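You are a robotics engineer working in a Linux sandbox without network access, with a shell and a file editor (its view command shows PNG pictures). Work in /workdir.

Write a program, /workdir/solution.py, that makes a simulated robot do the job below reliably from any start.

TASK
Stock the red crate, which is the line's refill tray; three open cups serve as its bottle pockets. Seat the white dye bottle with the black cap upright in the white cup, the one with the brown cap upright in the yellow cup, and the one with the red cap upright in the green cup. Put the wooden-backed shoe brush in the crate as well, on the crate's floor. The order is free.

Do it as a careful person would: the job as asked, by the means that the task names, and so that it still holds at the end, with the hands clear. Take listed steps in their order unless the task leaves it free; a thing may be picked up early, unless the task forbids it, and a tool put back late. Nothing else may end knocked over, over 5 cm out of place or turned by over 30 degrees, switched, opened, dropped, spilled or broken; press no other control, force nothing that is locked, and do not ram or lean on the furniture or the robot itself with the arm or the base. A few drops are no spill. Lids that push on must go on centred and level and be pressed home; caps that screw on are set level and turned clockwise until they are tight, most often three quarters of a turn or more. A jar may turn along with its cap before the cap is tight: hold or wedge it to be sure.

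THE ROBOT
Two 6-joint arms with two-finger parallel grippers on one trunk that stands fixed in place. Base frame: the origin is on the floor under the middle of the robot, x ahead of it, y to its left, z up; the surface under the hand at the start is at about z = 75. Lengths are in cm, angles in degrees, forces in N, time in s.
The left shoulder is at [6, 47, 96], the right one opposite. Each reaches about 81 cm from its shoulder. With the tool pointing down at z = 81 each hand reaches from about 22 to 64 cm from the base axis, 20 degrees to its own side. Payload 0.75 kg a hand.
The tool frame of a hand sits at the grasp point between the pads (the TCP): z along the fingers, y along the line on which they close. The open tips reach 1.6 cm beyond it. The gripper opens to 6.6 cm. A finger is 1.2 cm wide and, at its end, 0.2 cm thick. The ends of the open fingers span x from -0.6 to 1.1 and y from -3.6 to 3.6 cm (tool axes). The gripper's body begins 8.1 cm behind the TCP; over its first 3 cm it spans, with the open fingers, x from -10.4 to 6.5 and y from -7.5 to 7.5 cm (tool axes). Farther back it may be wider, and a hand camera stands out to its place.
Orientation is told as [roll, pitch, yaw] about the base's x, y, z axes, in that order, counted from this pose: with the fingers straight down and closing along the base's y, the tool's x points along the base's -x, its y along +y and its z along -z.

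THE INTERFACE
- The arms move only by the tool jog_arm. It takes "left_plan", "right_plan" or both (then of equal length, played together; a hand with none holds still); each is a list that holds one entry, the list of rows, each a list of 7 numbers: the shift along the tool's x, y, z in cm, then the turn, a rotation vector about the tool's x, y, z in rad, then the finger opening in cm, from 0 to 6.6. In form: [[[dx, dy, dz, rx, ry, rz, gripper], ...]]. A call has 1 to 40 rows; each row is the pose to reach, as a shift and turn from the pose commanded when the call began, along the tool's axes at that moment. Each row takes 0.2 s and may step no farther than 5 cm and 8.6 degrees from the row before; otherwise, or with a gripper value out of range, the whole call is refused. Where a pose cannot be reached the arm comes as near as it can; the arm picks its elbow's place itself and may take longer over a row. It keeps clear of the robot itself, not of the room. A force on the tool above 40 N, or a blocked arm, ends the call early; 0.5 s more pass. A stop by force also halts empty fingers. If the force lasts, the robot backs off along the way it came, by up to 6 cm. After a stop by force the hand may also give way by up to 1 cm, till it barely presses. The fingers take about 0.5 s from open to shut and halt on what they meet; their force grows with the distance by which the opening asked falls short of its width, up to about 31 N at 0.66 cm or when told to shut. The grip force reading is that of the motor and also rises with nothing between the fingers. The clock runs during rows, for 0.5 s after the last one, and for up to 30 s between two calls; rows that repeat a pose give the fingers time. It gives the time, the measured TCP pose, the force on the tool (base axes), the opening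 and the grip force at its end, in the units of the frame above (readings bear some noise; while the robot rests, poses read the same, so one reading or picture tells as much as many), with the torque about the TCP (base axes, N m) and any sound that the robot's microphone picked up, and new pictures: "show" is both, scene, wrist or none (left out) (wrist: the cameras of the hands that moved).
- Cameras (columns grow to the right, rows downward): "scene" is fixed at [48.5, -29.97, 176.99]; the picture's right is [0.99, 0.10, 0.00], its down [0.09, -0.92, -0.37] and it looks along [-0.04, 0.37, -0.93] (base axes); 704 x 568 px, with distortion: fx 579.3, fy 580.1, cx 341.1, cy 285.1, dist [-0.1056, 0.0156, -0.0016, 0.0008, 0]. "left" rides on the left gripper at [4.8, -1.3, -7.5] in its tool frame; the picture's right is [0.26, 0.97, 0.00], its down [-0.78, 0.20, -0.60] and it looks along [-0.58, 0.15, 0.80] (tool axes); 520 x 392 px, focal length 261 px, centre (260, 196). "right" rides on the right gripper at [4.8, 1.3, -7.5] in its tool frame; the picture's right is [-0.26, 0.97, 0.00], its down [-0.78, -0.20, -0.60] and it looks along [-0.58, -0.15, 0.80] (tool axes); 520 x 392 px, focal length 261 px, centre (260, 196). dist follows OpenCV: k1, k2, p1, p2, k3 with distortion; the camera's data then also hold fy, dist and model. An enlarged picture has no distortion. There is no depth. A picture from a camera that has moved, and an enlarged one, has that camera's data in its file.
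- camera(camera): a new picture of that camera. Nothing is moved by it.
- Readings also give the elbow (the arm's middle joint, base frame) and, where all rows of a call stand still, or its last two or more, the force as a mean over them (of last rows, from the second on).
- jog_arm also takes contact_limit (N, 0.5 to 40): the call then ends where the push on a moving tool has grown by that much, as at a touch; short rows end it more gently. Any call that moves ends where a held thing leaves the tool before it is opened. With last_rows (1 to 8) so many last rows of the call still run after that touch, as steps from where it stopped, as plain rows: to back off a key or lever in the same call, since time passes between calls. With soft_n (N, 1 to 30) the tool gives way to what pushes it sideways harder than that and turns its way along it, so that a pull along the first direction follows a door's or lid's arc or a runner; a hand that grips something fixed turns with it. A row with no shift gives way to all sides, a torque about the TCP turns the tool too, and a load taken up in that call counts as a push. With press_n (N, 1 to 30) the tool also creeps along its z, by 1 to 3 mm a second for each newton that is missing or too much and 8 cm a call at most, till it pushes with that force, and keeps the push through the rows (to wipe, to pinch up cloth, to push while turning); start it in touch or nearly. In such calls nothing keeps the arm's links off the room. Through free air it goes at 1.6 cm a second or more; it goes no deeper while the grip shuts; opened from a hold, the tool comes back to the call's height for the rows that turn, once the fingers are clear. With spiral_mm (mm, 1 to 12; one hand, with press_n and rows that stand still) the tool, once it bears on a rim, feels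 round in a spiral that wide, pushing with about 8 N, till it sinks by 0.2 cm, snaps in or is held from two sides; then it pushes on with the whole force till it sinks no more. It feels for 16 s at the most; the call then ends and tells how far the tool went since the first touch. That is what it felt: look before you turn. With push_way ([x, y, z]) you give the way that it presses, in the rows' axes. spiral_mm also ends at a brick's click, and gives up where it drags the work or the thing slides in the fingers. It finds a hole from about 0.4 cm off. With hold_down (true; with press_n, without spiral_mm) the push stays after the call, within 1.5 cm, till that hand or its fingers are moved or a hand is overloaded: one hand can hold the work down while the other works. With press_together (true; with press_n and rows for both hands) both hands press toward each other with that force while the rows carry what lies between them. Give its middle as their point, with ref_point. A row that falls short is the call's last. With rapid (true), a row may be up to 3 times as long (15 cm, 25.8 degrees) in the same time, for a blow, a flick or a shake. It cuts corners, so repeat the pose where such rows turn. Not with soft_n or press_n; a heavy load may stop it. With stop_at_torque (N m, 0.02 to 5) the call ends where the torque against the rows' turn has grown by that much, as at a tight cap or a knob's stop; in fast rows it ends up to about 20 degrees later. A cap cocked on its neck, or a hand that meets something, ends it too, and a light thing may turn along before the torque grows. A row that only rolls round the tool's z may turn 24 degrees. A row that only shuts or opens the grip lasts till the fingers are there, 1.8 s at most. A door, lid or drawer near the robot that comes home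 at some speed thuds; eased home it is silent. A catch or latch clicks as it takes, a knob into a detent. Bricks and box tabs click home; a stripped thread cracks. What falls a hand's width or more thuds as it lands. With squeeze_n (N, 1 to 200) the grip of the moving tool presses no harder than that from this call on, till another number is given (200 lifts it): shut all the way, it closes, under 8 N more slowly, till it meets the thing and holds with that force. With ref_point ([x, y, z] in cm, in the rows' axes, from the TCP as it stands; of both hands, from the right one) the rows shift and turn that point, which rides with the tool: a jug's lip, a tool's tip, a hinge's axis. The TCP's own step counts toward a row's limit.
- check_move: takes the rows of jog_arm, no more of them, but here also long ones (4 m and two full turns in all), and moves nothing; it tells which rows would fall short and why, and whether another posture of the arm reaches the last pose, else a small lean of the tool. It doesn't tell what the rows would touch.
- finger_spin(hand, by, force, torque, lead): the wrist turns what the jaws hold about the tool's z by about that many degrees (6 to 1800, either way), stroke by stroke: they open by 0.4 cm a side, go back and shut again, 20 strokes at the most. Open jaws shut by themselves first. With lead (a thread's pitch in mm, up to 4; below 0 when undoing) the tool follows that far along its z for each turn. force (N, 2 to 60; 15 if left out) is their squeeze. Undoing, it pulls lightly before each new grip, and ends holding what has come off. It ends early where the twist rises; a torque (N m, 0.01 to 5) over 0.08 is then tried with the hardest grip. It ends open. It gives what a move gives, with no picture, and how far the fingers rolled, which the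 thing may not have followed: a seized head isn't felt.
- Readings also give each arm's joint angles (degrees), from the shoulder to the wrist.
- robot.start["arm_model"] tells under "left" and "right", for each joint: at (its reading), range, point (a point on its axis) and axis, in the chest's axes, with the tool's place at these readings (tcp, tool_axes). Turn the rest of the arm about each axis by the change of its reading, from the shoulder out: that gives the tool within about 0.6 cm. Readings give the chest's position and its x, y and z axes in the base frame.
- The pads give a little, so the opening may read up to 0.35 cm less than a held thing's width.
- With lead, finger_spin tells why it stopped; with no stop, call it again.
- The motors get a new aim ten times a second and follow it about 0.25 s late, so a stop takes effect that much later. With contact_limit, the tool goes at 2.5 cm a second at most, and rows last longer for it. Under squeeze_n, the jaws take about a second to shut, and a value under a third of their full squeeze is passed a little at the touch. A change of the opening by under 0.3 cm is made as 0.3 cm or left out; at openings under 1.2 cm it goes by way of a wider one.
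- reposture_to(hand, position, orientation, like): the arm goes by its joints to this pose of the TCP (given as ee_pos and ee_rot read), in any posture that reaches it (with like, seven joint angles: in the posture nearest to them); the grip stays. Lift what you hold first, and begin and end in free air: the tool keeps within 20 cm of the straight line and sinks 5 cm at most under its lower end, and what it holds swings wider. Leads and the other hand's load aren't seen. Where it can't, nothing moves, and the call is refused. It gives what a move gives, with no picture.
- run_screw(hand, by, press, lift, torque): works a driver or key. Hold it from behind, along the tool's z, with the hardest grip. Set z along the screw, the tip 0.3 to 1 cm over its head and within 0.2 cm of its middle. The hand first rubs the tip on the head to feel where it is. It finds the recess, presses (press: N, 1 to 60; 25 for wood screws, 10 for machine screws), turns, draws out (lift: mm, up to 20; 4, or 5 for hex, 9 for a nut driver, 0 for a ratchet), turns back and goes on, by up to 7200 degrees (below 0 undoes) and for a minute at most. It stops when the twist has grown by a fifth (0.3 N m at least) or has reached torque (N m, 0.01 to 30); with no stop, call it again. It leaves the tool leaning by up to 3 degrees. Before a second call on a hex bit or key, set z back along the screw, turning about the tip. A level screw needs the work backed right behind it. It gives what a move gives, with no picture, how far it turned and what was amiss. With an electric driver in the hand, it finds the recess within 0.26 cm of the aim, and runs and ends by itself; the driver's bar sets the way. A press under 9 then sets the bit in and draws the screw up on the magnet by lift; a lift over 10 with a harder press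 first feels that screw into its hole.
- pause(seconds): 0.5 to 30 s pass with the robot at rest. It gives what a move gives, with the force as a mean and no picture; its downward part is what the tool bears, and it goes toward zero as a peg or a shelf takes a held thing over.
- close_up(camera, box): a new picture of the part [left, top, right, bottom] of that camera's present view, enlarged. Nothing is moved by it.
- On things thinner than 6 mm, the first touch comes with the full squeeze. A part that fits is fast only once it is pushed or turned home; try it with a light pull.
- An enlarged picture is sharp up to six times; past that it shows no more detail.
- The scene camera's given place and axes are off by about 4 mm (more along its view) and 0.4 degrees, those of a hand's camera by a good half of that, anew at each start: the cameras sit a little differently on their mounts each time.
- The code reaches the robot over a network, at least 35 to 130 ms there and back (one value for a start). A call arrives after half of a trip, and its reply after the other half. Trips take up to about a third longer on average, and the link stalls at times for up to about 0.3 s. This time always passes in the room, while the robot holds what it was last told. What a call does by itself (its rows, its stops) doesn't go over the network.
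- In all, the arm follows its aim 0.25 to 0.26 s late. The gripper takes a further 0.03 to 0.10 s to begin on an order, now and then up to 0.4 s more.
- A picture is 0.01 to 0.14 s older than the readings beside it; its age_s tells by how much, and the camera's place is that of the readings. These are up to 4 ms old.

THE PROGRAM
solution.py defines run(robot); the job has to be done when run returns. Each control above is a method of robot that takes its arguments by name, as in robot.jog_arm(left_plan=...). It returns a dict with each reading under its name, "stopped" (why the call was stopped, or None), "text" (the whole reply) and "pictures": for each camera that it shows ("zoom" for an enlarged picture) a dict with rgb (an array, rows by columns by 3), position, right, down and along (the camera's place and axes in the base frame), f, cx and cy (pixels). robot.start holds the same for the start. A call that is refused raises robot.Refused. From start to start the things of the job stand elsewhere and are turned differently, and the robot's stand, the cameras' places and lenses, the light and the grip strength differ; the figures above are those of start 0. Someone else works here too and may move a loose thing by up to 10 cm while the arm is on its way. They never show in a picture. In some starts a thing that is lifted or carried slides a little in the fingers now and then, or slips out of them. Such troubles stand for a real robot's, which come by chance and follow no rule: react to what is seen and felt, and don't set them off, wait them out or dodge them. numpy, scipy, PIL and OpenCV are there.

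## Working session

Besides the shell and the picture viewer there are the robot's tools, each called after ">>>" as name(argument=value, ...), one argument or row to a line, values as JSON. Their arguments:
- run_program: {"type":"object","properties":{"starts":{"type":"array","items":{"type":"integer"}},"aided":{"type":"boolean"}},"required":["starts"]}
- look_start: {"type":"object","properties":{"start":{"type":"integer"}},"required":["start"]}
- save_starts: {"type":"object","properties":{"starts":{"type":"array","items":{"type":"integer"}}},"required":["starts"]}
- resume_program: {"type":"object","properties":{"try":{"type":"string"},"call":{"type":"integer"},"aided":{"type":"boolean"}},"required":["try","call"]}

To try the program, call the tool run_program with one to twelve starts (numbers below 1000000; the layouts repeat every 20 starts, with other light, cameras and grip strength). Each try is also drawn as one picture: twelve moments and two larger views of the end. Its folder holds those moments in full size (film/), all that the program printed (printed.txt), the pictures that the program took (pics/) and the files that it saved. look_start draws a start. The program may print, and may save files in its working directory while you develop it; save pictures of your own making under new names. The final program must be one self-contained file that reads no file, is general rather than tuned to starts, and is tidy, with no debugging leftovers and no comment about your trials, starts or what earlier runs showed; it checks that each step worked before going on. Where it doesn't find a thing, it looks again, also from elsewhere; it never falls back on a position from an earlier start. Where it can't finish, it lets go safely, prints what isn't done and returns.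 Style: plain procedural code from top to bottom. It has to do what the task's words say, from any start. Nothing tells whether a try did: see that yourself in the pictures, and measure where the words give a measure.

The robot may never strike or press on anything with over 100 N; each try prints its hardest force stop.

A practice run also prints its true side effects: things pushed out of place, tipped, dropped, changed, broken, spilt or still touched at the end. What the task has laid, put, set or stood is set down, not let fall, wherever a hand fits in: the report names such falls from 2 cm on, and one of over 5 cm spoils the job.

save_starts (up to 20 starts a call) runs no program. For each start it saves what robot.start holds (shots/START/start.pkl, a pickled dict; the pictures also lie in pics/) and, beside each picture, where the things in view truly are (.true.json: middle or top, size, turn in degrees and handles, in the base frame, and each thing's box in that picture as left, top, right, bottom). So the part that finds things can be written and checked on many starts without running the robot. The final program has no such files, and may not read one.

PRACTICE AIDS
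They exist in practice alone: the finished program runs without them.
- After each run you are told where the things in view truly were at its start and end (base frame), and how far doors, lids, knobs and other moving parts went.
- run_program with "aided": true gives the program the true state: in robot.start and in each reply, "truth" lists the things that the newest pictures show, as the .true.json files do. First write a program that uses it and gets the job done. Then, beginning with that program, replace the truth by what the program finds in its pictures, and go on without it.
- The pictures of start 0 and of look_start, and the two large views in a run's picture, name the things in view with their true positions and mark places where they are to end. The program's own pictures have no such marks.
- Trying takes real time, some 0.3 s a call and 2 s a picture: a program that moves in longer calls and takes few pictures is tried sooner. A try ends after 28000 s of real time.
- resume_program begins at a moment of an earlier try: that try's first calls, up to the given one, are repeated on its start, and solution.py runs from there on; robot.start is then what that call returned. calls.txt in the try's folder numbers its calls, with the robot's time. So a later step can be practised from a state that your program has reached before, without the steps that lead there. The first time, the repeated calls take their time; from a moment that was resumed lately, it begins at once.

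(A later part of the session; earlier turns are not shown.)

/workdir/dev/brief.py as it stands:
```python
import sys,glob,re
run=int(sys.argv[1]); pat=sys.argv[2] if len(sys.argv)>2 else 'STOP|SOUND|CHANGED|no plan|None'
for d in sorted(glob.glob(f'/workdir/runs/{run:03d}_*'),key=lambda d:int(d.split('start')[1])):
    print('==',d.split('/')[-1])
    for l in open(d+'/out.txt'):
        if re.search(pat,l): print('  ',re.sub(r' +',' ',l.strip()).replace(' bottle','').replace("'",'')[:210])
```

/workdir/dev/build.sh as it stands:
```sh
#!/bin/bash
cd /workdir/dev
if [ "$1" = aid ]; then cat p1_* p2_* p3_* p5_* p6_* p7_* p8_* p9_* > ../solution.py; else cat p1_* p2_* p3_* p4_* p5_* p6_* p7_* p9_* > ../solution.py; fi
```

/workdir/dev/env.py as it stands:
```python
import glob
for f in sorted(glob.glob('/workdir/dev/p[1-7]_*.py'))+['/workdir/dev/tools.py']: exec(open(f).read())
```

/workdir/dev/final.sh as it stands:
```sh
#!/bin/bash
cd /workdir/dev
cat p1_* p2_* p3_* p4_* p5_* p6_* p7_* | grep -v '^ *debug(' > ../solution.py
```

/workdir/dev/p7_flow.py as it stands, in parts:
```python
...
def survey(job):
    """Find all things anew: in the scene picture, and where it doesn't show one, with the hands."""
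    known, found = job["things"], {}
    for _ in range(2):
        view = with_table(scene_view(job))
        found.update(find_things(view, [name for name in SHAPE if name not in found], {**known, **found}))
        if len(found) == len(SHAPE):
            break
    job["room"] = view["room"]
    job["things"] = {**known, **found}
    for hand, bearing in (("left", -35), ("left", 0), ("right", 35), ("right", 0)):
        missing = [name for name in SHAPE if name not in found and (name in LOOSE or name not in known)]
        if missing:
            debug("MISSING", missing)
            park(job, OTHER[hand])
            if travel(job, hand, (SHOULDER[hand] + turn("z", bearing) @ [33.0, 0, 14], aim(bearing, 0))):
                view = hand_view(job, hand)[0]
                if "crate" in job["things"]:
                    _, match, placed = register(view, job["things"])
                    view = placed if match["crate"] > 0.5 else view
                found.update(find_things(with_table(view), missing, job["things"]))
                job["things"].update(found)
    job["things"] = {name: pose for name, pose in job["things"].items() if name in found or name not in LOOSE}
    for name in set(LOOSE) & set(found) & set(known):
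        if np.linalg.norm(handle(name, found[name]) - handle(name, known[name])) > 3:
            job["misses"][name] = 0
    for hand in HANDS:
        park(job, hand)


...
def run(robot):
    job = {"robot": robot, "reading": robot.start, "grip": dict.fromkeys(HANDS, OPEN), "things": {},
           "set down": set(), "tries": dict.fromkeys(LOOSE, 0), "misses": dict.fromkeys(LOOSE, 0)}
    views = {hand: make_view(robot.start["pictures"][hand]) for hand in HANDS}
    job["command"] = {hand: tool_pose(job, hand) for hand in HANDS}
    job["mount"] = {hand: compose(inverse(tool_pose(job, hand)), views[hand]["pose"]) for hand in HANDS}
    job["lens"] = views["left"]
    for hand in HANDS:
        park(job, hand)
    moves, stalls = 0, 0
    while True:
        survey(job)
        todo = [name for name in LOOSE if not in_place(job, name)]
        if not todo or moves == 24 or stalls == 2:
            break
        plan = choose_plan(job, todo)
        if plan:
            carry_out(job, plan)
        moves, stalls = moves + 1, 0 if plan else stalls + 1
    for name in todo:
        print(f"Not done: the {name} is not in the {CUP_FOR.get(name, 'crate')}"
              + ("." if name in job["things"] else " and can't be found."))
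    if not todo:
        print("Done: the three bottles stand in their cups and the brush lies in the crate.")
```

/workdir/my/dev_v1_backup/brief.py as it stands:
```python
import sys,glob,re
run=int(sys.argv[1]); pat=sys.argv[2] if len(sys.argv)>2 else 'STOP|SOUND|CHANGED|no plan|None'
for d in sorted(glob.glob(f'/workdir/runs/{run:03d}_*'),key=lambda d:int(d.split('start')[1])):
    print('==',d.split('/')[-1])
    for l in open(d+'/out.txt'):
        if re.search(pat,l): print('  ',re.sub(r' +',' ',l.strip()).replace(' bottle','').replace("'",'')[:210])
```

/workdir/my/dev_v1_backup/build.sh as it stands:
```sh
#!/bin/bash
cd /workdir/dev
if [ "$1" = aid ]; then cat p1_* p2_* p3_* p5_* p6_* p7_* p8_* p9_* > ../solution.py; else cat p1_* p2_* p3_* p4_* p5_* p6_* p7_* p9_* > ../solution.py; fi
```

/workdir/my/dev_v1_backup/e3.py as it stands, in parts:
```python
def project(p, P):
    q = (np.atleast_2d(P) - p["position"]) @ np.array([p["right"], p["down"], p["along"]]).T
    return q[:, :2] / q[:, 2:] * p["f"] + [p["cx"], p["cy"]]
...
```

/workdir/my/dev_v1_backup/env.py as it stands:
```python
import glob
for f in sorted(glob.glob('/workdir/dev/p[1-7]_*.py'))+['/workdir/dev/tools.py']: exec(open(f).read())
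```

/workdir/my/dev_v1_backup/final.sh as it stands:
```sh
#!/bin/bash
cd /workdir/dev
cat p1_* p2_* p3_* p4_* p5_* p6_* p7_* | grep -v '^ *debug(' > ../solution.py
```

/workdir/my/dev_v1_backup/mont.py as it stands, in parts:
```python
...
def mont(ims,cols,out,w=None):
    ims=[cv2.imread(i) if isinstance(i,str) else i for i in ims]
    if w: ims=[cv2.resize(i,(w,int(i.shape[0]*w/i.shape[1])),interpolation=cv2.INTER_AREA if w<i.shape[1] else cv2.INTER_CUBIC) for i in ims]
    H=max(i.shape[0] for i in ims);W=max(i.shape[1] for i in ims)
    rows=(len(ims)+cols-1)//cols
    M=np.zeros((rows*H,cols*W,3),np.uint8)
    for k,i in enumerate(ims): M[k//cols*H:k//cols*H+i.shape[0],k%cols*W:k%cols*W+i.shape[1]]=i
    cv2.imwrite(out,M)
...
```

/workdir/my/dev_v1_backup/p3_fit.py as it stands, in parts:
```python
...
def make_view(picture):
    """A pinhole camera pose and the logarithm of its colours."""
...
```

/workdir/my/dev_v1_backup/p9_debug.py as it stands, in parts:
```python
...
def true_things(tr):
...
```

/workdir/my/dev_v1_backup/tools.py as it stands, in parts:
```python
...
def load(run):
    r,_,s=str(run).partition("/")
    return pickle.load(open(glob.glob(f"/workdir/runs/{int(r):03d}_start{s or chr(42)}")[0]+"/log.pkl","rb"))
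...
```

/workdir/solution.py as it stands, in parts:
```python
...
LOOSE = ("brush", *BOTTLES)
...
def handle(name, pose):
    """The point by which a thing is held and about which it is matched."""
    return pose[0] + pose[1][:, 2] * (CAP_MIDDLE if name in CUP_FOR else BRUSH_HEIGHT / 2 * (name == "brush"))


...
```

```bash
cd /workdir; python3 - <<'E'
p='dev/p7_flow.py'; s=open(p).read()
old='''    for name in set(LOOSE) & set(found) & set(known):
        if np.linalg.norm(handle(name, found[name]) - handle(name, known[name])) > 3:
            job["misses"][name] = 0
'''
new='''    for name in set(LOOSE) & set(found) & set(job["surveyed"]):
        if np.linalg.norm(handle(name, found[name]) - handle(name, job["surveyed"][name])) > 3:
            job["misses"][name] = 0
    job["surveyed"].update(found)
'''
assert s.count(old)==1; s=s.replace(old,new)
old='''"things": {},
           "set down": set(), "tries": dict.fromkeys(LOOSE, 0), "misses": dict.fromkeys(LOOSE, 0)}'''
new='''"things": {},
           "surveyed": {}, "set down": set(), "tries": dict.fromkeys(LOOSE, 0), "misses": dict.fromkeys(LOOSE, 0)}'''
assert s.count(old)==1; s=s.replace(old,new)
open(p,'w').write(s)
E
for d in runs/0{1,2,3}*_start*; do [ -f $d/out.txt ] && grep -B1 -H "left the tool" $d/out.txt | sed 's/runs\///; s/\/out.txt//; s/  */ /g' | cut -c1-130; done | grep -v '^--' | tail -50; grep -L "e9\|e10" /dev/null; for d in runs/0{1,2}*_start*; do grep -l "FORCED\|experiment" $d/solution.py; done | tr '\n' ' '
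```

```text
012_start7-47 260s pivot 3 z 86.7 w 5.49 2.1 ('tilt', 23, array([ 0.07, -0.1 , 0.82])) v13
012_start7:48 262s STOP stopped in row 6 (left hand): the held thing left the tool; the commanded pose is now the measured one
013_start0-16 34s width 5.13
013_start0:17 37s STOP stopped in row 11 (right hand): the held thing left the tool; the commanded pose is now the measured one
013_start0-84 151s width 5.13
013_start0:85 153s STOP stopped in row 6 (right hand): the held thing left the tool; the commanded pose is now the measured one
013_start0-163 283s width 2.61
013_start0:164 286s STOP stopped in row 7 (right hand): the held thing left the tool; the commanded pose is now the measured one
013_start9-16 32s width 5.11
013_start9:17 36s STOP stopped in row 11 (right hand): the held thing left the tool; the commanded pose is now the measured one
013_start9-204 407s width 2.65
013_start9:205 409s STOP stopped in row 6 (right hand): the held thing left the tool; the commanded pose is now the measured one
014_start2-108 192s width 2.66
014_start2:109 195s STOP stopped in row 7 (right hand): the held thing left the tool; the commanded pose is now the measured one
014_start2-125 229s width 2.64
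014_start2:126 231s STOP stopped in row 7 (right hand): the held thing left the tool; the commanded pose is now the measured one
014_start9-106 184s travel right [ 49.13 3.36 104.44] (0, 0)
014_start9:107 186s STOP stopped in row 4 (right hand): the held thing left the tool; the commanded pose is now the measured one
016_start9-17 226s width 5.3
016_start9:18 228s STOP stopped in row 7 (right hand): the held thing left the tool; the commanded pose is now the measured one
016_start9-36 263s travel right [ 43.94 -14.53 92.71] (0, 0)
016_start9:38 271s STOP stopped in row 8 (right hand): the held thing left the tool; the commanded pose is now the measured one
017_start7-22 223s width 5.29
017_start7:23 226s STOP stopped in row 11 (right hand): the held thing left the tool; the commanded pose is now the measured one
018_start9-22 78s width 3.71
018_start9:23 80s STOP stopped in row 6 (right hand): the held thing left the tool; the commanded pose is now the measured one
019_start20-91 145s width 2.64
019_start20:92 148s STOP stopped in row 11 (left hand): the held thing left the tool; the commanded pose is now the measured one
023_start32-50 102s width 2.63
023_start32:51 106s STOP stopped in row 13 (left hand): the held thing left the tool; the commanded pose is now the measured one
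023_start32-67 134s width 2.59
023_start32:68 138s STOP stopped in row 19 (left hand): the held thing left the tool; the commanded pose is now the measured one
023_start32-90 175s width 2.66
023_start32:91 177s STOP stopped in row 6 (left hand): the held thing left the tool; the commanded pose is now the measured one
023_start32-206 403s width 2.52
023_start32:207 408s STOP stopped in row 19 (right hand): the held thing left the tool; the commanded pose is now the measured one
023_start32-249 483s width 2.66
023_start32:250 485s STOP stopped in row 8 (left hand): the held thing left the tool; the commanded pose is now the measured one
023_start32-264 512s width 2.7
023_start32:265 516s STOP stopped in row 13 (left hand): the held thing left the tool; the commanded pose is now the measured one
024_start32-147 276s width 2.59
024_start32:148 278s STOP stopped in row 6 (left hand): the held thing left the tool; the commanded pose is now the measured one
024_start32-206 386s width 2.59
024_start32:207 390s STOP stopped in row 19 (right hand): the held thing left the tool; the commanded pose is now the measured one
025_start27-199 384s width 2.61
025_start27:200 389s STOP stopped in row 19 (right hand): the held thing left the tool; the commanded pose is now the measured one
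026_start23-167 329s width 2.58
026_start23:169 335s STOP stopped in row 8 (right hand): the held thing left the tool; the commanded pose is now the measured one
030_start48-144 482s width 2.65
030_start48:146 488s STOP stopped in row 8 (right hand): the held thing left the tool; the commanded pose is now the measured one
/dev/null
```

```bash
cd /workdir; bash dev/build.sh; python3 -c "import ast;ast.parse(open('solution.py').read())"
```

```text
(no output)
```

>>> run_program(
  starts=[62,63,64,66,70,71,72,73,75,76,77,78],
  aided=true,
)

```text
start 62: the program ran to its end; ended at 222 s after 119 calls; force stops 0; side effects: none; picture: runs/031_start62/film.png
truly, at the start (base frame, cm): black dye bottle middle [36.0, 36.0, 82.4], turned -90.0 degrees; mix cup top [50.0, 21.0, 75.8], turned -90.0 degrees; brown dye bottle middle [49.0, 36.0, 82.4], turned -90.0 degrees; mixed cup top [50.0, 10.0, 75.8], turned -90.0 degrees; red dye bottle middle [33.0, -16.0, 82.4], turned -90.0 degrees; dirty cup top [50.0, -1.0, 75.8], turned -90.0 degrees; shoe brush middle [50.0, -17.0, 76.9], turned 0.0 degrees; reject crate middle [44.0, 10.0, 80.0], turned -90.0 degrees; red dye bottle cap middle [33.0, -16.0, 89.2], turned -90.0 degrees; black dye bottle cap middle [36.0, 36.0, 89.2], turned -90.0 degrees; used glue cup middle [50.0, -1.0, 79.4], turned -90.0 degrees; brown dye bottle cap middle [49.0, 36.0, 89.2], turned -90.0 degrees; batch cup middle [50.0, 10.0, 79.9], turned -90.0 degrees; mixing cup middle [50.0, 21.0, 79.9], turned -90.0 degrees
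truly, at the end (base frame, cm): black dye bottle middle [49.6, 20.5, 83.2], turned -101.0 degrees; brown dye bottle middle [50.1, 9.6, 83.2], turned -118.0 degrees; mixed cup top [50.0, 10.0, 75.8], turned -90.0 degrees; red dye bottle middle [49.9, -0.6, 83.2], turned -91.0 degrees; dirty cup top [50.0, -1.0, 75.8], turned -90.0 degrees; shoe brush middle [38.8, 1.8, 77.3], turned 90.0 degrees; reject crate middle [44.0, 10.0, 80.0], turned -90.0 degrees; outsole middle [40.3, -43.0, 78.6], turned -86.0 degrees; outsole middle [40.3, -42.0, 77.3], turned -90.0 degrees; pattern board middle [46.0, -46.0, 75.8], turned -88.0 degrees; outsole middle [52.3, -45.9, 78.6], turned -79.0 degrees; outsole middle [52.3, -45.0, 77.3], turned -82.0 degrees
Done: the three bottles stand in their cups and the brush lies in the crate.

start 63: the program ran to its end; ended at 226 s after 127 calls; force stops 0; side effects: none; picture: runs/031_start63/film.png
truly, at the start (base frame, cm): black dye bottle middle [36.0, 31.0, 82.4], turned -90.0 degrees; mix cup top [50.0, 16.0, 75.8], turned -90.0 degrees; brown dye bottle middle [49.0, 31.0, 82.4], turned -90.0 degrees; mixed cup top [50.0, 5.0, 75.8], turned -90.0 degrees; red dye bottle middle [33.0, -21.0, 82.4], turned -90.0 degrees; dirty cup top [50.0, -6.0, 75.8], turned -90.0 degrees; shoe brush middle [50.0, -22.0, 76.9], turned 0.0 degrees; reject crate middle [44.0, 5.0, 80.0], turned -90.0 degrees; red dye bottle cap middle [33.0, -21.0, 89.2], turned -90.0 degrees; black dye bottle cap middle [36.0, 31.0, 89.2], turned -90.0 degrees; brown dye bottle cap middle [49.0, 31.0, 89.2], turned -90.0 degrees; mixing cup middle [50.0, 16.0, 79.9], turned -90.0 degrees; batch cup middle [50.0, 5.0, 79.9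], turned -90.0 degrees; used glue cup middle [50.0, -6.0, 79.4], turned -90.0 degrees
truly, at the end (base frame, cm): black dye bottle middle [49.6, 15.4, 83.2], turned -92.0 degrees; brown dye bottle middle [49.6, 4.6, 83.2], turned -111.0 degrees; red dye bottle middle [50.3, -5.7, 83.2], turned -88.0 degrees; dirty cup top [50.0, -6.0, 75.8], turned -90.0 degrees; shoe brush middle [38.9, -3.2, 77.3], turned -91.0 degrees; reject crate middle [44.0, 5.0, 80.0], turned -90.0 degrees; outsole middle [40.4, -48.0, 78.6], turned -86.0 degrees; outsole middle [40.4, -47.0, 77.3], turned -90.0 degrees; pattern board middle [46.0, -51.0, 75.8], turned -88.0 degrees; outsole middle [52.3, -50.9, 78.6], turned -79.0 degrees; outsole middle [52.4, -50.0, 77.3], turned -82.0 degrees
Done: the three bottles stand in their cups and the brush lies in the crate.

start 64: the program ran to its end; ended at 229 s after 125 calls; force stops 0; side effects: none; picture: runs/031_start64/film.png
truly, at the start (base frame, cm): black dye bottle middle [36.0, 31.0, 82.4], turned -90.0 degrees; mix cup top [50.0, 16.0, 75.8], turned -90.0 degrees; brown dye bottle middle [49.0, 31.0, 82.4], turned -90.0 degrees; mixed cup top [50.0, 5.0, 75.8], turned -90.0 degrees; red dye bottle middle [33.0, -21.0, 82.4], turned -90.0 degrees; dirty cup top [50.0, -6.0, 75.8], turned -90.0 degrees; shoe brush middle [50.0, -22.0, 76.9], turned 0.0 degrees; reject crate middle [44.0, 5.0, 80.0], turned -90.0 degrees; red dye bottle cap middle [33.0, -21.0, 89.2], turned -90.0 degrees; black dye bottle cap middle [36.0, 31.0, 89.2], turned -90.0 degrees; used glue cup middle [50.0, -6.0, 79.4], turned -90.0 degrees; brown dye bottle cap middle [49.0, 31.0, 89.2], turned -90.0 degrees;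 batch cup middle [50.0, 5.0, 79.9], turned -90.0 degrees; mixing cup middle [50.0, 16.0, 79.9], turned -90.0 degrees
truly, at the end (base frame, cm): black dye bottle middle [50.0, 16.3, 83.2], turned -98.0 degrees; brown dye bottle middle [50.4, 5.0, 83.2], turned -114.0 degrees; mixed cup top [50.0, 5.0, 75.8], turned -90.0 degrees; red dye bottle middle [49.9, -6.0, 83.2], turned -91.0 degrees; dirty cup top [50.0, -6.0, 75.8], turned -90.0 degrees; shoe brush middle [38.9, -1.4, 77.3], turned -91.0 degrees; reject crate middle [44.0, 5.0, 80.0], turned -90.0 degrees; outsole middle [40.4, -48.0, 78.6], turned -86.0 degrees; outsole middle [40.4, -47.0, 77.3], turned -90.0 degrees; pattern board middle [46.0, -51.0, 75.8], turned -88.0 degrees; outsole middle [52.3, -50.9, 78.6], turned -79.0 degrees; outsole middle [52.4, -50.0, 77.3], turned -82.0 degrees
Done: the three bottles stand in their cups and the brush lies in the crate.

start 66: the program ran to its end; ended at 225 s after 125 calls; force stops 0; side effects: none; picture: runs/031_start66/film.png
truly, at the start (base frame, cm): black dye bottle middle [46.0, 31.0, 82.4], turned -90.0 degrees; mix cup top [60.0, 16.0, 75.8], turned -90.0 degrees; brown dye bottle middle [59.0, 31.0, 82.4], turned -90.0 degrees; mixed cup top [60.0, 5.0, 75.8], turned -90.0 degrees; red dye bottle middle [43.0, -21.0, 82.4], turned -90.0 degrees; dirty cup top [60.0, -6.0, 75.8], turned -90.0 degrees; shoe brush middle [60.0, -22.0, 76.9], turned 0.0 degrees; reject crate middle [54.0, 5.0, 80.0], turned -90.0 degrees; black dye bottle cap middle [46.0, 31.0, 89.2], turned -90.0 degrees; red dye bottle cap middle [43.0, -21.0, 89.2], turned -90.0 degrees; brown dye bottle cap middle [59.0, 31.0, 89.2],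 turned -90.0 degrees; mixing cup middle [60.0, 16.0, 79.9], turned -90.0 degrees; batch cup middle [60.0, 5.0, 79.9], turned -90.0 degrees; used glue cup middle [60.0, -6.0, 79.4], turned -90.0 degrees
truly, at the end (base frame, cm): black dye bottle middle [59.8, 15.7, 83.2], turned -101.0 degrees; brown dye bottle middle [60.0, 5.0, 83.2], turned -113.0 degrees; red dye bottle middle [60.1, -5.6, 83.2], turned -86.0 degrees; dirty cup top [60.0, -6.0, 75.8], turned -90.0 degrees; shoe brush middle [49.0, -3.0, 77.3], turned 91.0 degrees; reject crate middle [54.0, 5.0, 80.0], turned -90.0 degrees; outsole middle [50.4, -48.0, 78.6], turned -86.0 degrees; outsole middle [50.4, -47.0, 77.3], turned -90.0 degrees
Done: the three bottles stand in their cups and the brush lies in the crate.

start 70: the program ran to its end; ended at 328 s after 180 calls; force stops 0; side effects: none; picture: runs/031_start70/film.png
truly, at the start (base frame, cm): black dye bottle middle [36.0, 31.0, 82.4], turned -90.0 degrees; mix cup top [50.0, 16.0, 75.8], turned -90.0 degrees; brown dye bottle middle [49.0, 31.0, 82.4], turned -90.0 degrees; mixed cup top [50.0, 5.0, 75.8], turned -90.0 degrees; red dye bottle middle [33.0, -21.0, 82.4], turned -90.0 degrees; dirty cup top [50.0, -6.0, 75.8], turned -90.0 degrees; shoe brush middle [50.0, -22.0, 76.9], turned 0.0 degrees; reject crate middle [44.0, 5.0, 80.0], turned -90.0 degrees; red dye bottle cap middle [33.0, -21.0, 89.2], turned -90.0 degrees; black dye bottle cap middle [36.0, 31.0, 89.2], turned -90.0 degrees; used glue cup middle [50.0, -6.0, 79.4], turned -90.0 degrees; brown dye bottle cap middle [49.0, 31.0, 89.2], turned -90.0 degrees; batch cup middle [50.0, 5.0, 79.9], turned -90.0 degrees; mixing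 cup middle [50.0, 16.0, 79.9], turned -90.0 degrees
truly, at the end (base frame, cm): black dye bottle middle [49.9, 16.2, 83.2], turned -56.0 degrees; brown dye bottle middle [50.2, 5.5, 83.2], turned -113.0 degrees; mixed cup top [50.0, 5.0, 75.8], turned -90.0 degrees; red dye bottle middle [49.8, -5.6, 83.2], turned -88.0 degrees; dirty cup top [50.0, -6.0, 75.8], turned -90.0 degrees; shoe brush middle [38.8, -3.3, 77.3], turned -90.0 degrees; reject crate middle [44.0, 5.0, 80.0], turned -90.0 degrees; outsole middle [40.4, -48.0, 78.6], turned -86.0 degrees; outsole middle [40.4, -47.0, 77.3], turned -90.0 degrees; pattern board middle [46.0, -51.0, 75.8], turned -88.0 degrees; outsole middle [52.3, -50.9, 78.6], turned -79.0 degrees; outsole middle [52.4, -50.0, 77.3], turned -82.0 degrees
Done: the three bottles stand in their cups and the brush lies in the crate.

start 71: the program ran to its end; ended at 219 s after 127 calls; force stops 0; side effects: none; picture: runs/031_start71/film.png
truly, at the start (base frame, cm): black dye bottle middle [41.0, 31.0, 82.4], turned -90.0 degrees; mix cup top [55.0, 16.0, 75.8], turned -90.0 degrees; brown dye bottle middle [54.0, 31.0, 82.4], turned -90.0 degrees; mixed cup top [55.0, 5.0, 75.8], turned -90.0 degrees; red dye bottle middle [38.0, -21.0, 82.4], turned -90.0 degrees; dirty cup top [55.0, -6.0, 75.8], turned -90.0 degrees; shoe brush middle [55.0, -22.0, 76.9], turned 0.0 degrees; reject crate middle [49.0, 5.0, 80.0], turned -90.0 degrees; red dye bottle cap middle [38.0, -21.0, 89.2], turned -90.0 degrees; black dye bottle cap middle [41.0, 31.0, 89.2], turned -90.0 degrees; brown dye bottle cap middle [54.0, 31.0, 89.2], turned -90.0 degrees; used glue cup middle [55.0, -6.0, 79.4], turned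 -90.0 degrees; batch cup middle [55.0, 5.0, 79.9], turned -90.0 degrees; mixing cup middle [55.0, 16.0, 79.9], turned -90.0 degrees
truly, at the end (base frame, cm): black dye bottle middle [55.3, 16.3, 83.2], turned -102.0 degrees; brown dye bottle middle [55.5, 5.2, 83.2], turned -114.0 degrees; mixed cup top [55.0, 5.0, 75.8], turned -90.0 degrees; red dye bottle middle [55.3, -5.9, 83.2], turned -90.0 degrees; dirty cup top [55.0, -6.0, 75.8], turned -90.0 degrees; shoe brush middle [44.0, -3.1, 77.3], turned 89.0 degrees; reject crate middle [49.0, 5.0, 80.0], turned -90.0 degrees; outsole middle [45.4, -48.0, 78.6], turned -86.0 degrees; outsole middle [45.4, -47.0, 77.3], turned -90.0 degrees; pattern board middle [51.0, -51.0, 75.8], turned -88.0 degrees
Done: the three bottles stand in their cups and the brush lies in the crate.

start 72: the program ran to its end; ended at 292 s after 160 calls; force stops 0; side effects: none; picture: runs/031_start72/film.png
truly, at the start (base frame, cm): black dye bottle middle [36.0, 31.0, 82.4], turned -90.0 degrees; mix cup top [50.0, 16.0, 75.8], turned -90.0 degrees; brown dye bottle middle [49.0, 31.0, 82.4], turned -90.0 degrees; mixed cup top [50.0, 5.0, 75.8], turned -90.0 degrees; red dye bottle middle [33.0, -21.0, 82.4], turned -90.0 degrees; dirty cup top [50.0, -6.0, 75.8], turned -90.0 degrees; shoe brush middle [50.0, -22.0, 76.9], turned 0.0 degrees; reject crate middle [44.0, 5.0, 80.0], turned -90.0 degrees; black dye bottle cap middle [36.0, 31.0, 89.2], turned -90.0 degrees; red dye bottle cap middle [33.0, -21.0, 89.2], turned -90.0 degrees; brown dye bottle cap middle [49.0, 31.0, 89.2], turned -90.0 degrees; used glue cup middle [50.0, -6.0, 79.4], turned -90.0 degrees; mixing cup middle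 [50.0, 16.0, 79.9], turned -90.0 degrees; batch cup middle [50.0, 5.0, 79.9], turned -90.0 degrees
truly, at the end (base frame, cm): black dye bottle middle [49.9, 15.8, 83.2], turned -94.0 degrees; brown dye bottle middle [50.3, 4.7, 83.2], turned -119.0 degrees; red dye bottle middle [50.3, -5.7, 83.2], turned -93.0 degrees; dirty cup top [50.0, -6.0, 75.8], turned -90.0 degrees; shoe brush middle [38.8, -1.3, 77.3], turned -90.0 degrees; reject crate middle [44.0, 5.0, 80.0], turned -90.0 degrees; outsole middle [40.4, -48.0, 78.6], turned -86.0 degrees; outsole middle [40.4, -47.0, 77.3], turned -90.0 degrees; pattern board middle [46.0, -51.0, 75.8], turned -88.0 degrees; outsole middle [52.3, -50.9, 78.6], turned -79.0 degrees; outsole middle [52.4, -50.0, 77.3], turned -82.0 degrees
Done: the three bottles stand in their cups and the brush lies in the crate.

start 73: the program ran to its end; ended at 224 s after 133 calls; force stops 0; side effects: none; picture: runs/031_start73/film.png
truly, at the start (base frame, cm): black dye bottle middle [41.0, 41.0, 82.4], turned -90.0 degrees; mix cup top [55.0, 26.0, 75.8], turned -90.0 degrees; brown dye bottle middle [54.0, 41.0, 82.4], turned -90.0 degrees; mixed cup top [55.0, 15.0, 75.8], turned -90.0 degrees; red dye bottle middle [38.0, -11.0, 82.4], turned -90.0 degrees; dirty cup top [55.0, 4.0, 75.8], turned -90.0 degrees; shoe brush middle [55.0, -12.0, 76.9], turned 0.0 degrees; reject crate middle [49.0, 15.0, 80.0], turned -90.0 degrees; red dye bottle cap middle [38.0, -11.0, 89.2], turned -90.0 degrees; black dye bottle cap middle [41.0, 41.0, 89.2], turned -90.0 degrees; used glue cup middle [55.0, 4.0, 79.4], turned -90.0 degrees; brown dye bottle cap middle [54.0, 41.0, 89.2], turned -90.0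 degrees; batch cup middle [55.0, 15.0, 79.9], turned -90.0 degrees; mixing cup middle [55.0, 26.0, 79.9], turned -90.0 degrees; outsole middle [45.3, -38.0, 78.6], turned -86.0 degrees; outsole middle [45.3, -37.0, 77.3], turned -90.0 degrees
truly, at the end (base frame, cm): black dye bottle middle [55.2, 26.0, 83.2], turned -106.0 degrees; brown dye bottle middle [55.1, 14.9, 83.2], turned -117.0 degrees; red dye bottle middle [55.3, 3.8, 83.2], turned -90.0 degrees; dirty cup top [55.0, 4.0, 75.8], turned -90.0 degrees; shoe brush middle [42.6, 6.9, 77.3], turned 88.0 degrees; reject crate middle [49.0, 15.0, 80.0], turned -90.0 degrees; outsole middle [45.3, -38.0, 78.6], turned -86.0 degrees; outsole middle [45.3, -37.0, 77.3], turned -90.0 degrees
Done: the three bottles stand in their cups and the brush lies in the crate.

start 75: the program ran to its end; ended at 232 s after 129 calls; force stops 0; side effects: none; picture: runs/031_start75/film.png
truly, at the start (base frame, cm): black dye bottle middle [36.0, 36.0, 82.4], turned -90.0 degrees; mix cup top [50.0, 21.0, 75.8], turned -90.0 degrees; brown dye bottle middle [49.0, 36.0, 82.4], turned -90.0 degrees; mixed cup top [50.0, 10.0, 75.8], turned -90.0 degrees; red dye bottle middle [33.0, -16.0, 82.4], turned -90.0 degrees; dirty cup top [50.0, -1.0, 75.8], turned -90.0 degrees; shoe brush middle [50.0, -17.0, 76.9], turned 0.0 degrees; reject crate middle [44.0, 10.0, 80.0], turned -90.0 degrees; red dye bottle cap middle [33.0, -16.0, 89.2], turned -90.0 degrees; black dye bottle cap middle [36.0, 36.0, 89.2], turned -90.0 degrees; used glue cup middle [50.0, -1.0, 79.4], turned -90.0 degrees; batch cup middle [50.0, 10.0, 79.9], turned -90.0 degrees; brown dye bottle cap middle [49.0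, 36.0, 89.2], turned -90.0 degrees; mixing cup middle [50.0, 21.0, 79.9], turned -90.0 degrees
truly, at the end (base frame, cm): black dye bottle middle [50.0, 20.9, 83.2], turned -104.0 degrees; mix cup top [50.0, 21.0, 75.8], turned -90.0 degrees; brown dye bottle middle [50.5, 9.9, 83.2], turned -117.0 degrees; red dye bottle middle [50.1, -0.9, 83.2], turned -90.0 degrees; dirty cup top [50.0, -1.0, 75.8], turned -90.0 degrees; shoe brush middle [38.7, 1.8, 77.3], turned -91.0 degrees; reject crate middle [44.0, 10.0, 80.0], turned -90.0 degrees; outsole middle [40.3, -43.0, 78.6], turned -86.0 degrees; outsole middle [40.3, -42.0, 77.3], turned -90.0 degrees; pattern board middle [46.0, -46.0, 75.8], turned -88.0 degrees; outsole middle [52.3, -45.9, 78.6], turned -79.0 degrees; outsole middle [52.3, -45.0, 77.3], turned -82.0 degrees
Done: the three bottles stand in their cups and the brush lies in the crate.

start 76: the program ran to its end; ended at 215 s after 131 calls; force stops 0; side effects: none; picture: runs/031_start76/film.png
truly, at the start (base frame, cm): black dye bottle middle [46.0, 36.0, 82.4], turned -90.0 degrees; mix cup top [60.0, 21.0, 75.8], turned -90.0 degrees; brown dye bottle middle [59.0, 36.0, 82.4], turned -90.0 degrees; mixed cup top [60.0, 10.0, 75.8], turned -90.0 degrees; red dye bottle middle [43.0, -16.0, 82.4], turned -90.0 degrees; dirty cup top [60.0, -1.0, 75.8], turned -90.0 degrees; shoe brush middle [60.0, -17.0, 76.9], turned 0.0 degrees; reject crate middle [54.0, 10.0, 80.0], turned -90.0 degrees; red dye bottle cap middle [43.0, -16.0, 89.2], turned -90.0 degrees; black dye bottle cap middle [46.0, 36.0, 89.2], turned -90.0 degrees; used glue cup middle [60.0, -1.0, 79.4], turned -90.0 degrees; batch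 cup middle [60.0, 10.0, 79.9], turned -90.0 degrees; brown dye bottle cap middle [59.0, 36.0, 89.2], turned -90.0 degrees; mixing cup middle [60.0, 21.0, 79.9], turned -90.0 degrees
truly, at the end (base frame, cm): black dye bottle middle [60.4, 21.1, 83.2], turned -104.0 degrees; brown dye bottle middle [60.5, 10.1, 83.2], turned -116.0 degrees; red dye bottle middle [60.4, -1.0, 83.2], turned -89.0 degrees; dirty cup top [60.3, -1.0, 75.8], turned -89.0 degrees; shoe brush middle [50.1, 2.0, 77.3], turned 86.0 degrees; reject crate middle [54.0, 10.1, 80.0], turned -90.0 degrees; outsole middle [50.3, -43.0, 78.6], turned -86.0 degrees; outsole middle [50.3, -42.0, 77.3], turned -90.0 degrees
Done: the three bottles stand in their cups and the brush lies in the crate.

start 77: the program ran to its end; ended at 238 s after 127 calls; force stops 0; side effects: none; picture: runs/031_start77/film.png
truly, at the start (base frame, cm): black dye bottle middle [36.0, 31.0, 82.4], turned -90.0 degrees; mix cup top [50.0, 16.0, 75.8], turned -90.0 degrees; brown dye bottle middle [49.0, 31.0, 82.4], turned -90.0 degrees; mixed cup top [50.0, 5.0, 75.8], turned -90.0 degrees; red dye bottle middle [33.0, -21.0, 82.4], turned -90.0 degrees; dirty cup top [50.0, -6.0, 75.8], turned -90.0 degrees; shoe brush middle [50.0, -22.0, 76.9], turned 0.0 degrees; reject crate middle [44.0, 5.0, 80.0], turned -90.0 degrees; black dye bottle cap middle [36.0, 31.0, 89.2], turned -90.0 degrees; red dye bottle cap middle [33.0, -21.0, 89.2], turned -90.0 degrees; brown dye bottle cap middle [49.0, 31.0, 89.2], turned -90.0 degrees; mixing cup middle [50.0, 16.0, 79.9], turned -90.0 degrees; batch cup middle [50.0, 5.0, 79.9], turned -90.0 degrees; used glue cup middle [50.0,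 -6.0, 79.4], turned -90.0 degrees
truly, at the end (base frame, cm): black dye bottle middle [49.7, 15.7, 83.2], turned -96.0 degrees; brown dye bottle middle [50.0, 5.0, 83.2], turned -113.0 degrees; red dye bottle middle [50.4, -5.7, 83.2], turned -88.0 degrees; dirty cup top [50.0, -6.0, 75.8], turned -90.0 degrees; shoe brush middle [39.0, -1.7, 77.3], turned -90.0 degrees; reject crate middle [44.0, 5.0, 80.0], turned -90.0 degrees; outsole middle [40.4, -48.0, 78.6], turned -86.0 degrees; outsole middle [40.4, -47.0, 77.3], turned -90.0 degrees; pattern board middle [46.0, -51.0, 75.8], turned -88.0 degrees; outsole middle [52.3, -50.9, 78.6], turned -79.0 degrees; outsole middle [52.4, -50.0, 77.3], turned -82.0 degrees
Done: the three bottles stand in their cups and the brush lies in the crate.

start 78: the program ran to its end; ended at 281 s after 143 calls; force stops 0; side effects: none; picture: runs/031_start78/film.png
truly, at the start (base frame, cm): black dye bottle middle [36.0, 31.0, 82.4], turned -90.0 degrees; mix cup top [50.0, 16.0, 75.8], turned -90.0 degrees; brown dye bottle middle [49.0, 31.0, 82.4], turned -90.0 degrees; mixed cup top [50.0, 5.0, 75.8], turned -90.0 degrees; red dye bottle middle [33.0, -21.0, 82.4], turned -90.0 degrees; dirty cup top [50.0, -6.0, 75.8], turned -90.0 degrees; shoe brush middle [50.0, -22.0, 76.9], turned 0.0 degrees; reject crate middle [44.0, 5.0, 80.0], turned -90.0 degrees; black dye bottle cap middle [36.0, 31.0, 89.2], turned -90.0 degrees; brown dye bottle cap middle [49.0, 31.0, 89.2], turned -90.0 degrees; red dye bottle cap middle [33.0, -21.0, 89.2], turned -90.0 degrees; mixing cup middle [50.0, 16.0, 79.9], turned -90.0 degrees; batch cup middle [50.0, 5.0, 79.9], turned -90.0 degrees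; used glue cup middle [50.0, -6.0, 79.4], turned -90.0 degrees
truly, at the end (base frame, cm): black dye bottle middle [49.9, 15.6, 83.2], turned -98.0 degrees; brown dye bottle middle [50.4, 4.7, 83.2], turned -111.0 degrees; mixed cup top [50.0, 5.0, 75.8], turned -90.0 degrees; red dye bottle middle [50.2, -5.9, 83.2], turned -88.0 degrees; dirty cup top [50.0, -6.0, 75.8], turned -90.0 degrees; shoe brush middle [38.9, -1.2, 77.3], turned 90.0 degrees; reject crate middle [44.0, 5.0, 80.0], turned -90.0 degrees; outsole middle [40.3, -48.0, 78.6], turned -86.0 degrees; outsole middle [40.3, -47.0, 77.3], turned -90.0 degrees; pattern board middle [46.0, -51.0, 75.8], turned -88.0 degrees; outsole middle [52.3, -50.9, 78.6], turned -79.0 degrees; outsole middle [52.3, -50.0, 77.3], turned -82.0 degrees
Done: the three bottles stand in their cups and the brush lies in the crate.
```

```bash
cd /workdir; bash dev/final.sh; diff solution.py my/final_v1.py; python3 dev/brief.py 31 'STOP|SHORT|no plan|DISTURBED|MISSING|let go|SOUND|match 0\.[0-3]'; for s in 70 72 78; do echo == $s; grep -E " plan " runs/031_start$s/out.txt | sed 's/  */ /g' | cut -c1-70; done
python3 - <<'E'
# true height above its seat at which each thing was let go
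import glob,re
for d in sorted(glob.glob('/workdir/runs/031_start*/out.txt')):
    last={}
    for l in open(d):
        m=re.search(r'put (brush|\w+ bottle) \[.*?\] error \[(.*?)\].*off \[(.*?)\]',l)
        if m: last[m[1].split()[0]]=(round(-float(m[2].split()[2]),1),round(-float(m[2].split()[2])-float(m[3].split()[2]),1))
    print(d.split('/')[3],last)
E
```

```text
1322,1324c1322
<         # One camera can overrate the height, so a thing that stops sinking just above its place is down too.
<         stuck = height < 2.8 and before - height < (before - wanted) / 2
<         if height < 0.35 or (wanted < 0 and (height < 1.0 or stuck)):
---
>         if height < 0.35 or (wanted < 0 and height < 1.0):
1418,1419c1416,1417
<     for name in set(LOOSE) & set(found) & set(job["surveyed"]):
<         if np.linalg.norm(handle(name, found[name]) - handle(name, job["surveyed"][name])) > 3:
---
>     for name in set(LOOSE) & set(found) & set(known):
>         if np.linalg.norm(handle(name, found[name]) - handle(name, known[name])) > 3:
1421d1418
<     job["surveyed"].update(found)
1440c1437
<            "surveyed": {}, "set down": set(), "tries": dict.fromkeys(LOOSE, 0), "misses": dict.fromkeys(LOOSE, 0)}
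---
>            "set down": set(), "tries": dict.fromkeys(LOOSE, 0), "misses": dict.fromkeys(LOOSE, 0)}
== 031_start62
== 031_start63
== 031_start64
== 031_start66
== 031_start70
   63 116s STOP stopped in row 12 (left hand): the held thing left the tool; the commanded pose is now the measured one
   63 116s SOUND heard thud, thud
   81 158s let go black [26.4 43.2 75. ]
== 031_start71
== 031_start72
   98 184s no plan black [50.52 14.36 75.8 ] [-0. 0. 1.]
== 031_start73
== 031_start75
== 031_start76
== 031_start77
== 031_start78
   16 43s STOP stopped in row 8 (right hand): the held thing left the tool; the commanded pose is now the measured one
== 70
4 12s plan brush across -2.86 right [ 28.8 52.42 78.6 0. 0. -29.03] (a
47 88s plan black bottle cap -0.5 left [-27.51 33.67 89.97 -30. -0. -0
68 128s plan black bottle hinge -0.9 left [ 2.75 29.31 78.74 0. 0. -89
90 177s plan black bottle cap 4.35 left [ -9.55 21.57 89.97 -19.98 -22
119 227s plan brown bottle cap 0.0 left [-20.11 45.54 89.93 -35. 0. 0.
150 278s plan red bottle cap 0.0 right [ 44.31 37.21 89.93 -35. 0. 0. 
== 72
4 11s plan brush across -2.98 right [ 28.05 50.71 78.6 0. -0. -27.87] 
37 80s plan black bottle cap -0.5 left [-29.91 34.98 89.97 -30. 0. 0. 
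68 130s plan brown bottle cap 0.56 left [-21.99 46.4 89.88 -40. 0. 0. 
98 184s no plan black bottle [50.52 14.36 75.8 ] [-0. 0. 1.]
99 184s plan brown bottle cap 0.85 left [-44.01 61.65 90.68 -40. 0. 0.
130 242s plan red bottle cap 0.0 right [ 41.82 36.82 89.93 -35. -0. -0
== 78
4 11s plan brush across -2.77 right [ 29.45 52.82 78.6 -0. 0. -29.07] 
22 59s plan brush across -2.95 right [ 30.2 50.61 78.6 -5.67 -1.97 -19
51 123s plan black bottle cap -0.5 left [-26.86 32.94 89.97 -30. 0. 0.
84 178s plan brown bottle cap 0.16 left [-19.36 44.83 89.93 -35. 0. 0.
115 231s plan red bottle cap 0.0 right [ 44.79 37.54 89.93 -35. 0. 0. 
031_start62 {'brush': (-0.5, 0.0), 'black': (-0.3, 0.0), 'brown': (0.9, 1.1), 'red': (-0.2, 0.0)}
031_start63 {'brush': (-0.0, 0.1), 'black': (-0.4, 0.0), 'brown': (-0.1, 0.1), 'red': (0.1, 0.3)}
031_start64 {'brush': (-0.2, 0.1), 'black': (-0.1, 0.0), 'brown': (0.2, 0.0), 'red': (-0.2, 0.0)}
031_start66 {'brush': (-0.1, 0.2), 'black': (-0.1, 0.0), 'brown': (-0.0, -0.0), 'red': (-0.1, 0.1)}
031_start70 {'brush': (0.1, 0.2), 'black': (-0.3, 0.1), 'brown': (-0.1, -0.0), 'red': (-0.5, 0.0)}
031_start71 {'brush': (0.3, 0.1), 'black': (-0.3, 0.0), 'brown': (0.0, 0.0), 'red': (0.0, 0.0)}
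031_start72 {'brush': (0.2, 0.1), 'black': (-0.2, -0.0), 'brown': (1.0, 1.0), 'red': (0.0, 0.0)}
031_start73 {'brush': (-0.3, 0.8), 'black': (-0.4, -0.0), 'brown': (0.1, 0.0), 'red': (-0.2, -0.0)}
031_start75 {'brush': (-0.1, 0.1), 'black': (-0.1, -0.0), 'brown': (-0.1, 0.0), 'red': (-0.4, 0.0)}
031_start76 {'brush': (1.9, 0.0), 'black': (0.1, -0.0), 'brown': (0.2, -0.0), 'red': (-0.3, 0.0)}
031_start77 {'brush': (-0.0, -0.0), 'black': (-0.2, 0.0), 'brown': (-0.0, -0.0), 'red': (0.0, 0.0)}
031_start78 {'brush': (-0.1, 0.0), 'black': (-0.1, 0.0), 'brown': (0.1, 0.0), 'red': (-0.1, 0.0)}
```

```bash
cd /workdir; awk '$1>=60 && $1<=131' runs/031_start72/out.txt | grep -v travel | sed 's/  */ /g; s/ bottle//' | cut -c1-150 | grep -vE "^(7[0-9]|8[0-4]) "; python3 - <<'E'
exec(open('/workdir/dev/env.py').read())
D=load('31/72')
ims=[]
for n in (67,98,129):
    c=D['calls'][n]; print(n,c[0],c[1])
    T=true_things(c[2]['truth']); print({k:v[0].round(1).tolist() for k,v in T.items()})
    v=make_view(c[2]['pictures']['scene']); u=project(v,np.array([[50,5,82.]]))[0].astype(int)
    ims.append(cv2.resize(c[2]['pictures']['scene']['rgb'][u[1]-110:u[1]+110,u[0]-110:u[0]+110,::-1],None,fx=2.2,fy=2.2,interpolation=cv2.INTER_CUBIC))
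mont(ims,3,'/workdir/my/v.png')
E
```

```text
60 115s put black [0.94, 0.81] error [ 0.16 0.12 -6.69] askew 0.3 w 2.62 | off [ 0.8 -1.6 -0.1] ax [-0.7 0.1] v20
62 117s put black [1.0, 0.8] error [-0.21 0.36 0.24] askew 0.6 w 2.64 | off [ 1.1 -1.6 -0.2] ax [-1.2 -1.3] v21
67 130s found crate 0.74 | off [ 0.5 -1.7 -0. ] ax [-0. -0.]
67 130s found white cup 0.93
67 130s found yellow cup 1.0 | off [ 0.6 -1.4 -0. ] ax [ 0. -0.]
67 130s found green cup 1.0 | off [ 0.7 -1.1 0. ] ax [0. 0.]
67 130s found black 0.98 0 | off [ 0.6 -1.4 -0. ] ax [-0. -0.]
67 130s found red 0.97 0 | off [ 0.8 -1.1 -0. ] ax [-0. -0.]
67 130s found brown 0.88 0 | off [ 0.6 -1.6 -0. ] ax [ 0. -0.]
67 130s found brush 1.0 | off [ 0.9 -1.1 -0. ] ax [-0. 0.]
68 130s plan brown cap 0.56 left [-21.99 46.4 89.88 -40. 0. 0. ] (array([50.6 , 3.55, 75.8 ]), -1)
85 163s put brown [0.89, 0.88] error [ -0.45 1.09 -14.77] askew 2.8 w 2.66 | off [ 0.5 -1.6 0.1] ax [-1.1 1. ] v28
87 165s put brown [0.93, 0.83] error [ -0.2 0.72 -11.55] askew 2.1 w 2.66 | off [ 0.6 -1.8 0.1] ax [-1.2 -0. ] v29
89 166s put brown [0.94, 0.85] error [ -0.07 0.09 -10.7 ] askew 1.5 w 2.66 | off [ 0.6 -1.7 0.2] ax [-0.5 -1. ] v30
91 168s put brown [0.98, 0.73] error [ 0.17 0.06 -6.61] askew 1.0 w 2.66 | off [ 0.4 -2. 0.1] ax [-1.4 0.3] v31
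93 171s put brown [1.0, 0.71] error [-0.18 0.47 -0.11] askew 1.3 w 2.66 | off [ 0.7 -2.2 0. ] ax [-2.2 -1.1] v32
98 184s found crate 0.8 | off [ 0.5 -1.7 -0. ] ax [-0. 0.]
98 184s found white cup 0.96 | off [ 0.7 -12.3 0. ] ax [0. 0.]
98 184s found yellow cup 0.89 | off [ 0.9 -1.1 -0. ] ax [-0. -0.]
98 184s found green cup 1.0 | off [ 0.7 -1.1 0. ] ax [0. 0.]
98 184s found brown 1.0 0 | off [ 0.6 -1.3 -0. ] ax [ 0. -0.]
98 184s found red 0.97 0 | off [ 0.8 -1.1 -0. ] ax [-0. -0.]
98 184s found black 0.88 0 | off [ 0.6 -1.4 -0. ] ax [-0. -0.]
98 184s found brush 1.0 | off [ 0.9 -1.2 -0. ] ax [-0. 0.]
98 184s no plan black [50.52 14.36 75.8 ] [-0. 0. 1.]
99 184s plan brown cap 0.85 left [-44.01 61.65 90.68 -40. 0. 0. ] (array([50.86, 3.89, 75.8 ]), -1)
101 206s register {'crate': 0.94, 'white cup': 0.49, 'yellow cup': 0.73, 'green cup': 0.97} v33
105 212s take brown 3.0 match 1.0 error [0.91 1.08 6.84] | off [-0.8 0.4 -0.2] ax [-0.2 4.2] v34
107 214s take brown 0.2 match 1.0 error [-0.09 0.45 3.14] | off [-0.5 0.4 -0.2] ax [-0.2 4.7] v35
109 215s take brown 0 match 1.0 error [-0.85 0.1 0.11] | off [-0.5 0.6 -0.2] ax [0.3 5.2] v36
111 216s take brown 0 match 1.0 error [ 0.07 -0.04 -0.04] | off [-0.5 0.4 -0.1] ax [0.1 4.9] v37
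112 218s width 2.66
114 221s lifted brown match 0.99 w 2.62 slid [ 0.09 0.19 -0. ] tilt 6 | off [-0.7 0.1 -0.1] ax [-0.3 5.1] v38
116 222s put brown [0.96, 0.95] error [ -1.07 1.03 -13.13] askew 3.2 w 2.62 | off [ 0.6 -1.1 -0.1] ax [-1.4 1.1] v39
118 224s put brown [0.97, 1.0] error [ 0.3 0.12 -10.39] askew 1.7 w 2.62 | off [ 0.7 -1.1 -0. ] ax [-0.6 0.6] v40
120 225s put brown [0.95, 0.88] error [ 0.1 0.04 -9.54] askew 0.2 w 2.62 | off [ 0.6 -1.2 -0.1] ax [-0.8 1. ] v41
122 226s put brown [0.9, 0.85] error [ 0. 0.06 -7.64] askew 0.9 w 2.62 | off [ 0.7 -1.1 -0.1] ax [0.1 0.6] v42
124 229s put brown [0.97, 0.89] error [-0.11 0.37 -0.96] askew 2.4 w 2.62 | off [ 0.7 -1.1 -0. ] ax [-0.3 0.4] v43
129 242s found crate 0.75 | off [ 0.5 -1.7 -0. ] ax [-0. -0.]
129 242s found white cup 0.95
129 242s found yellow cup 0.87
129 242s found green cup 1.0 | off [ 0.7 -1.1 0. ] ax [0. 0.]
129 242s found brown 1.0 0 | off [ 0.6 -1.3 -0. ] ax [ 0. -0.]
129 242s found red 0.97 0 | off [ 0.8 -1.1 -0. ] ax [-0. -0.]
129 242s found black 0.97 0 | off [ 0.6 -1.4 -0. ] ax [ 0. -0.]
129 242s found brush 1.0 | off [ 0.8 -1.1 -0. ] ax [-0. 0.]
130 242s plan red cap 0.0 right [ 41.82 36.82 89.93 -35. -0. -0. ] (array([50.71, -7.13, 75.8 ]), 1)
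67 camera {'camera': 'scene'}
{'black bottle': [49.9, 15.8, 75.8], 'brown bottle': [49.0, 31.0, 75.0], 'red bottle': [33.0, -21.0, 75.0], 'brush': [38.8, -1.3, 75.4], 'crate': [44.0, 5.0, 75.0], 'yellow cup': [50.0, 5.0, 75.4], 'green cup': [50.0, -6.0, 75.4]}
98 camera {'camera': 'scene'}
{'black bottle': [49.9, 15.8, 75.8], 'brown bottle': [50.2, 5.0, 75.8], 'red bottle': [33.0, -21.0, 75.0], 'brush': [38.8, -1.3, 75.4], 'crate': [44.0, 5.0, 75.0], 'white cup': [50.0, 16.0, 75.4], 'yellow cup': [50.0, 5.0, 75.4], 'green cup': [50.0, -6.0, 75.4]}
129 camera {'camera': 'scene'}
{'black bottle': [49.9, 15.8, 75.8], 'brown bottle': [50.3, 4.7, 75.8], 'red bottle': [33.0, -21.0, 75.0], 'brush': [38.8, -1.3, 75.4], 'crate': [44.0, 5.0, 75.0], 'green cup': [50.0, -6.0, 75.4]}
```

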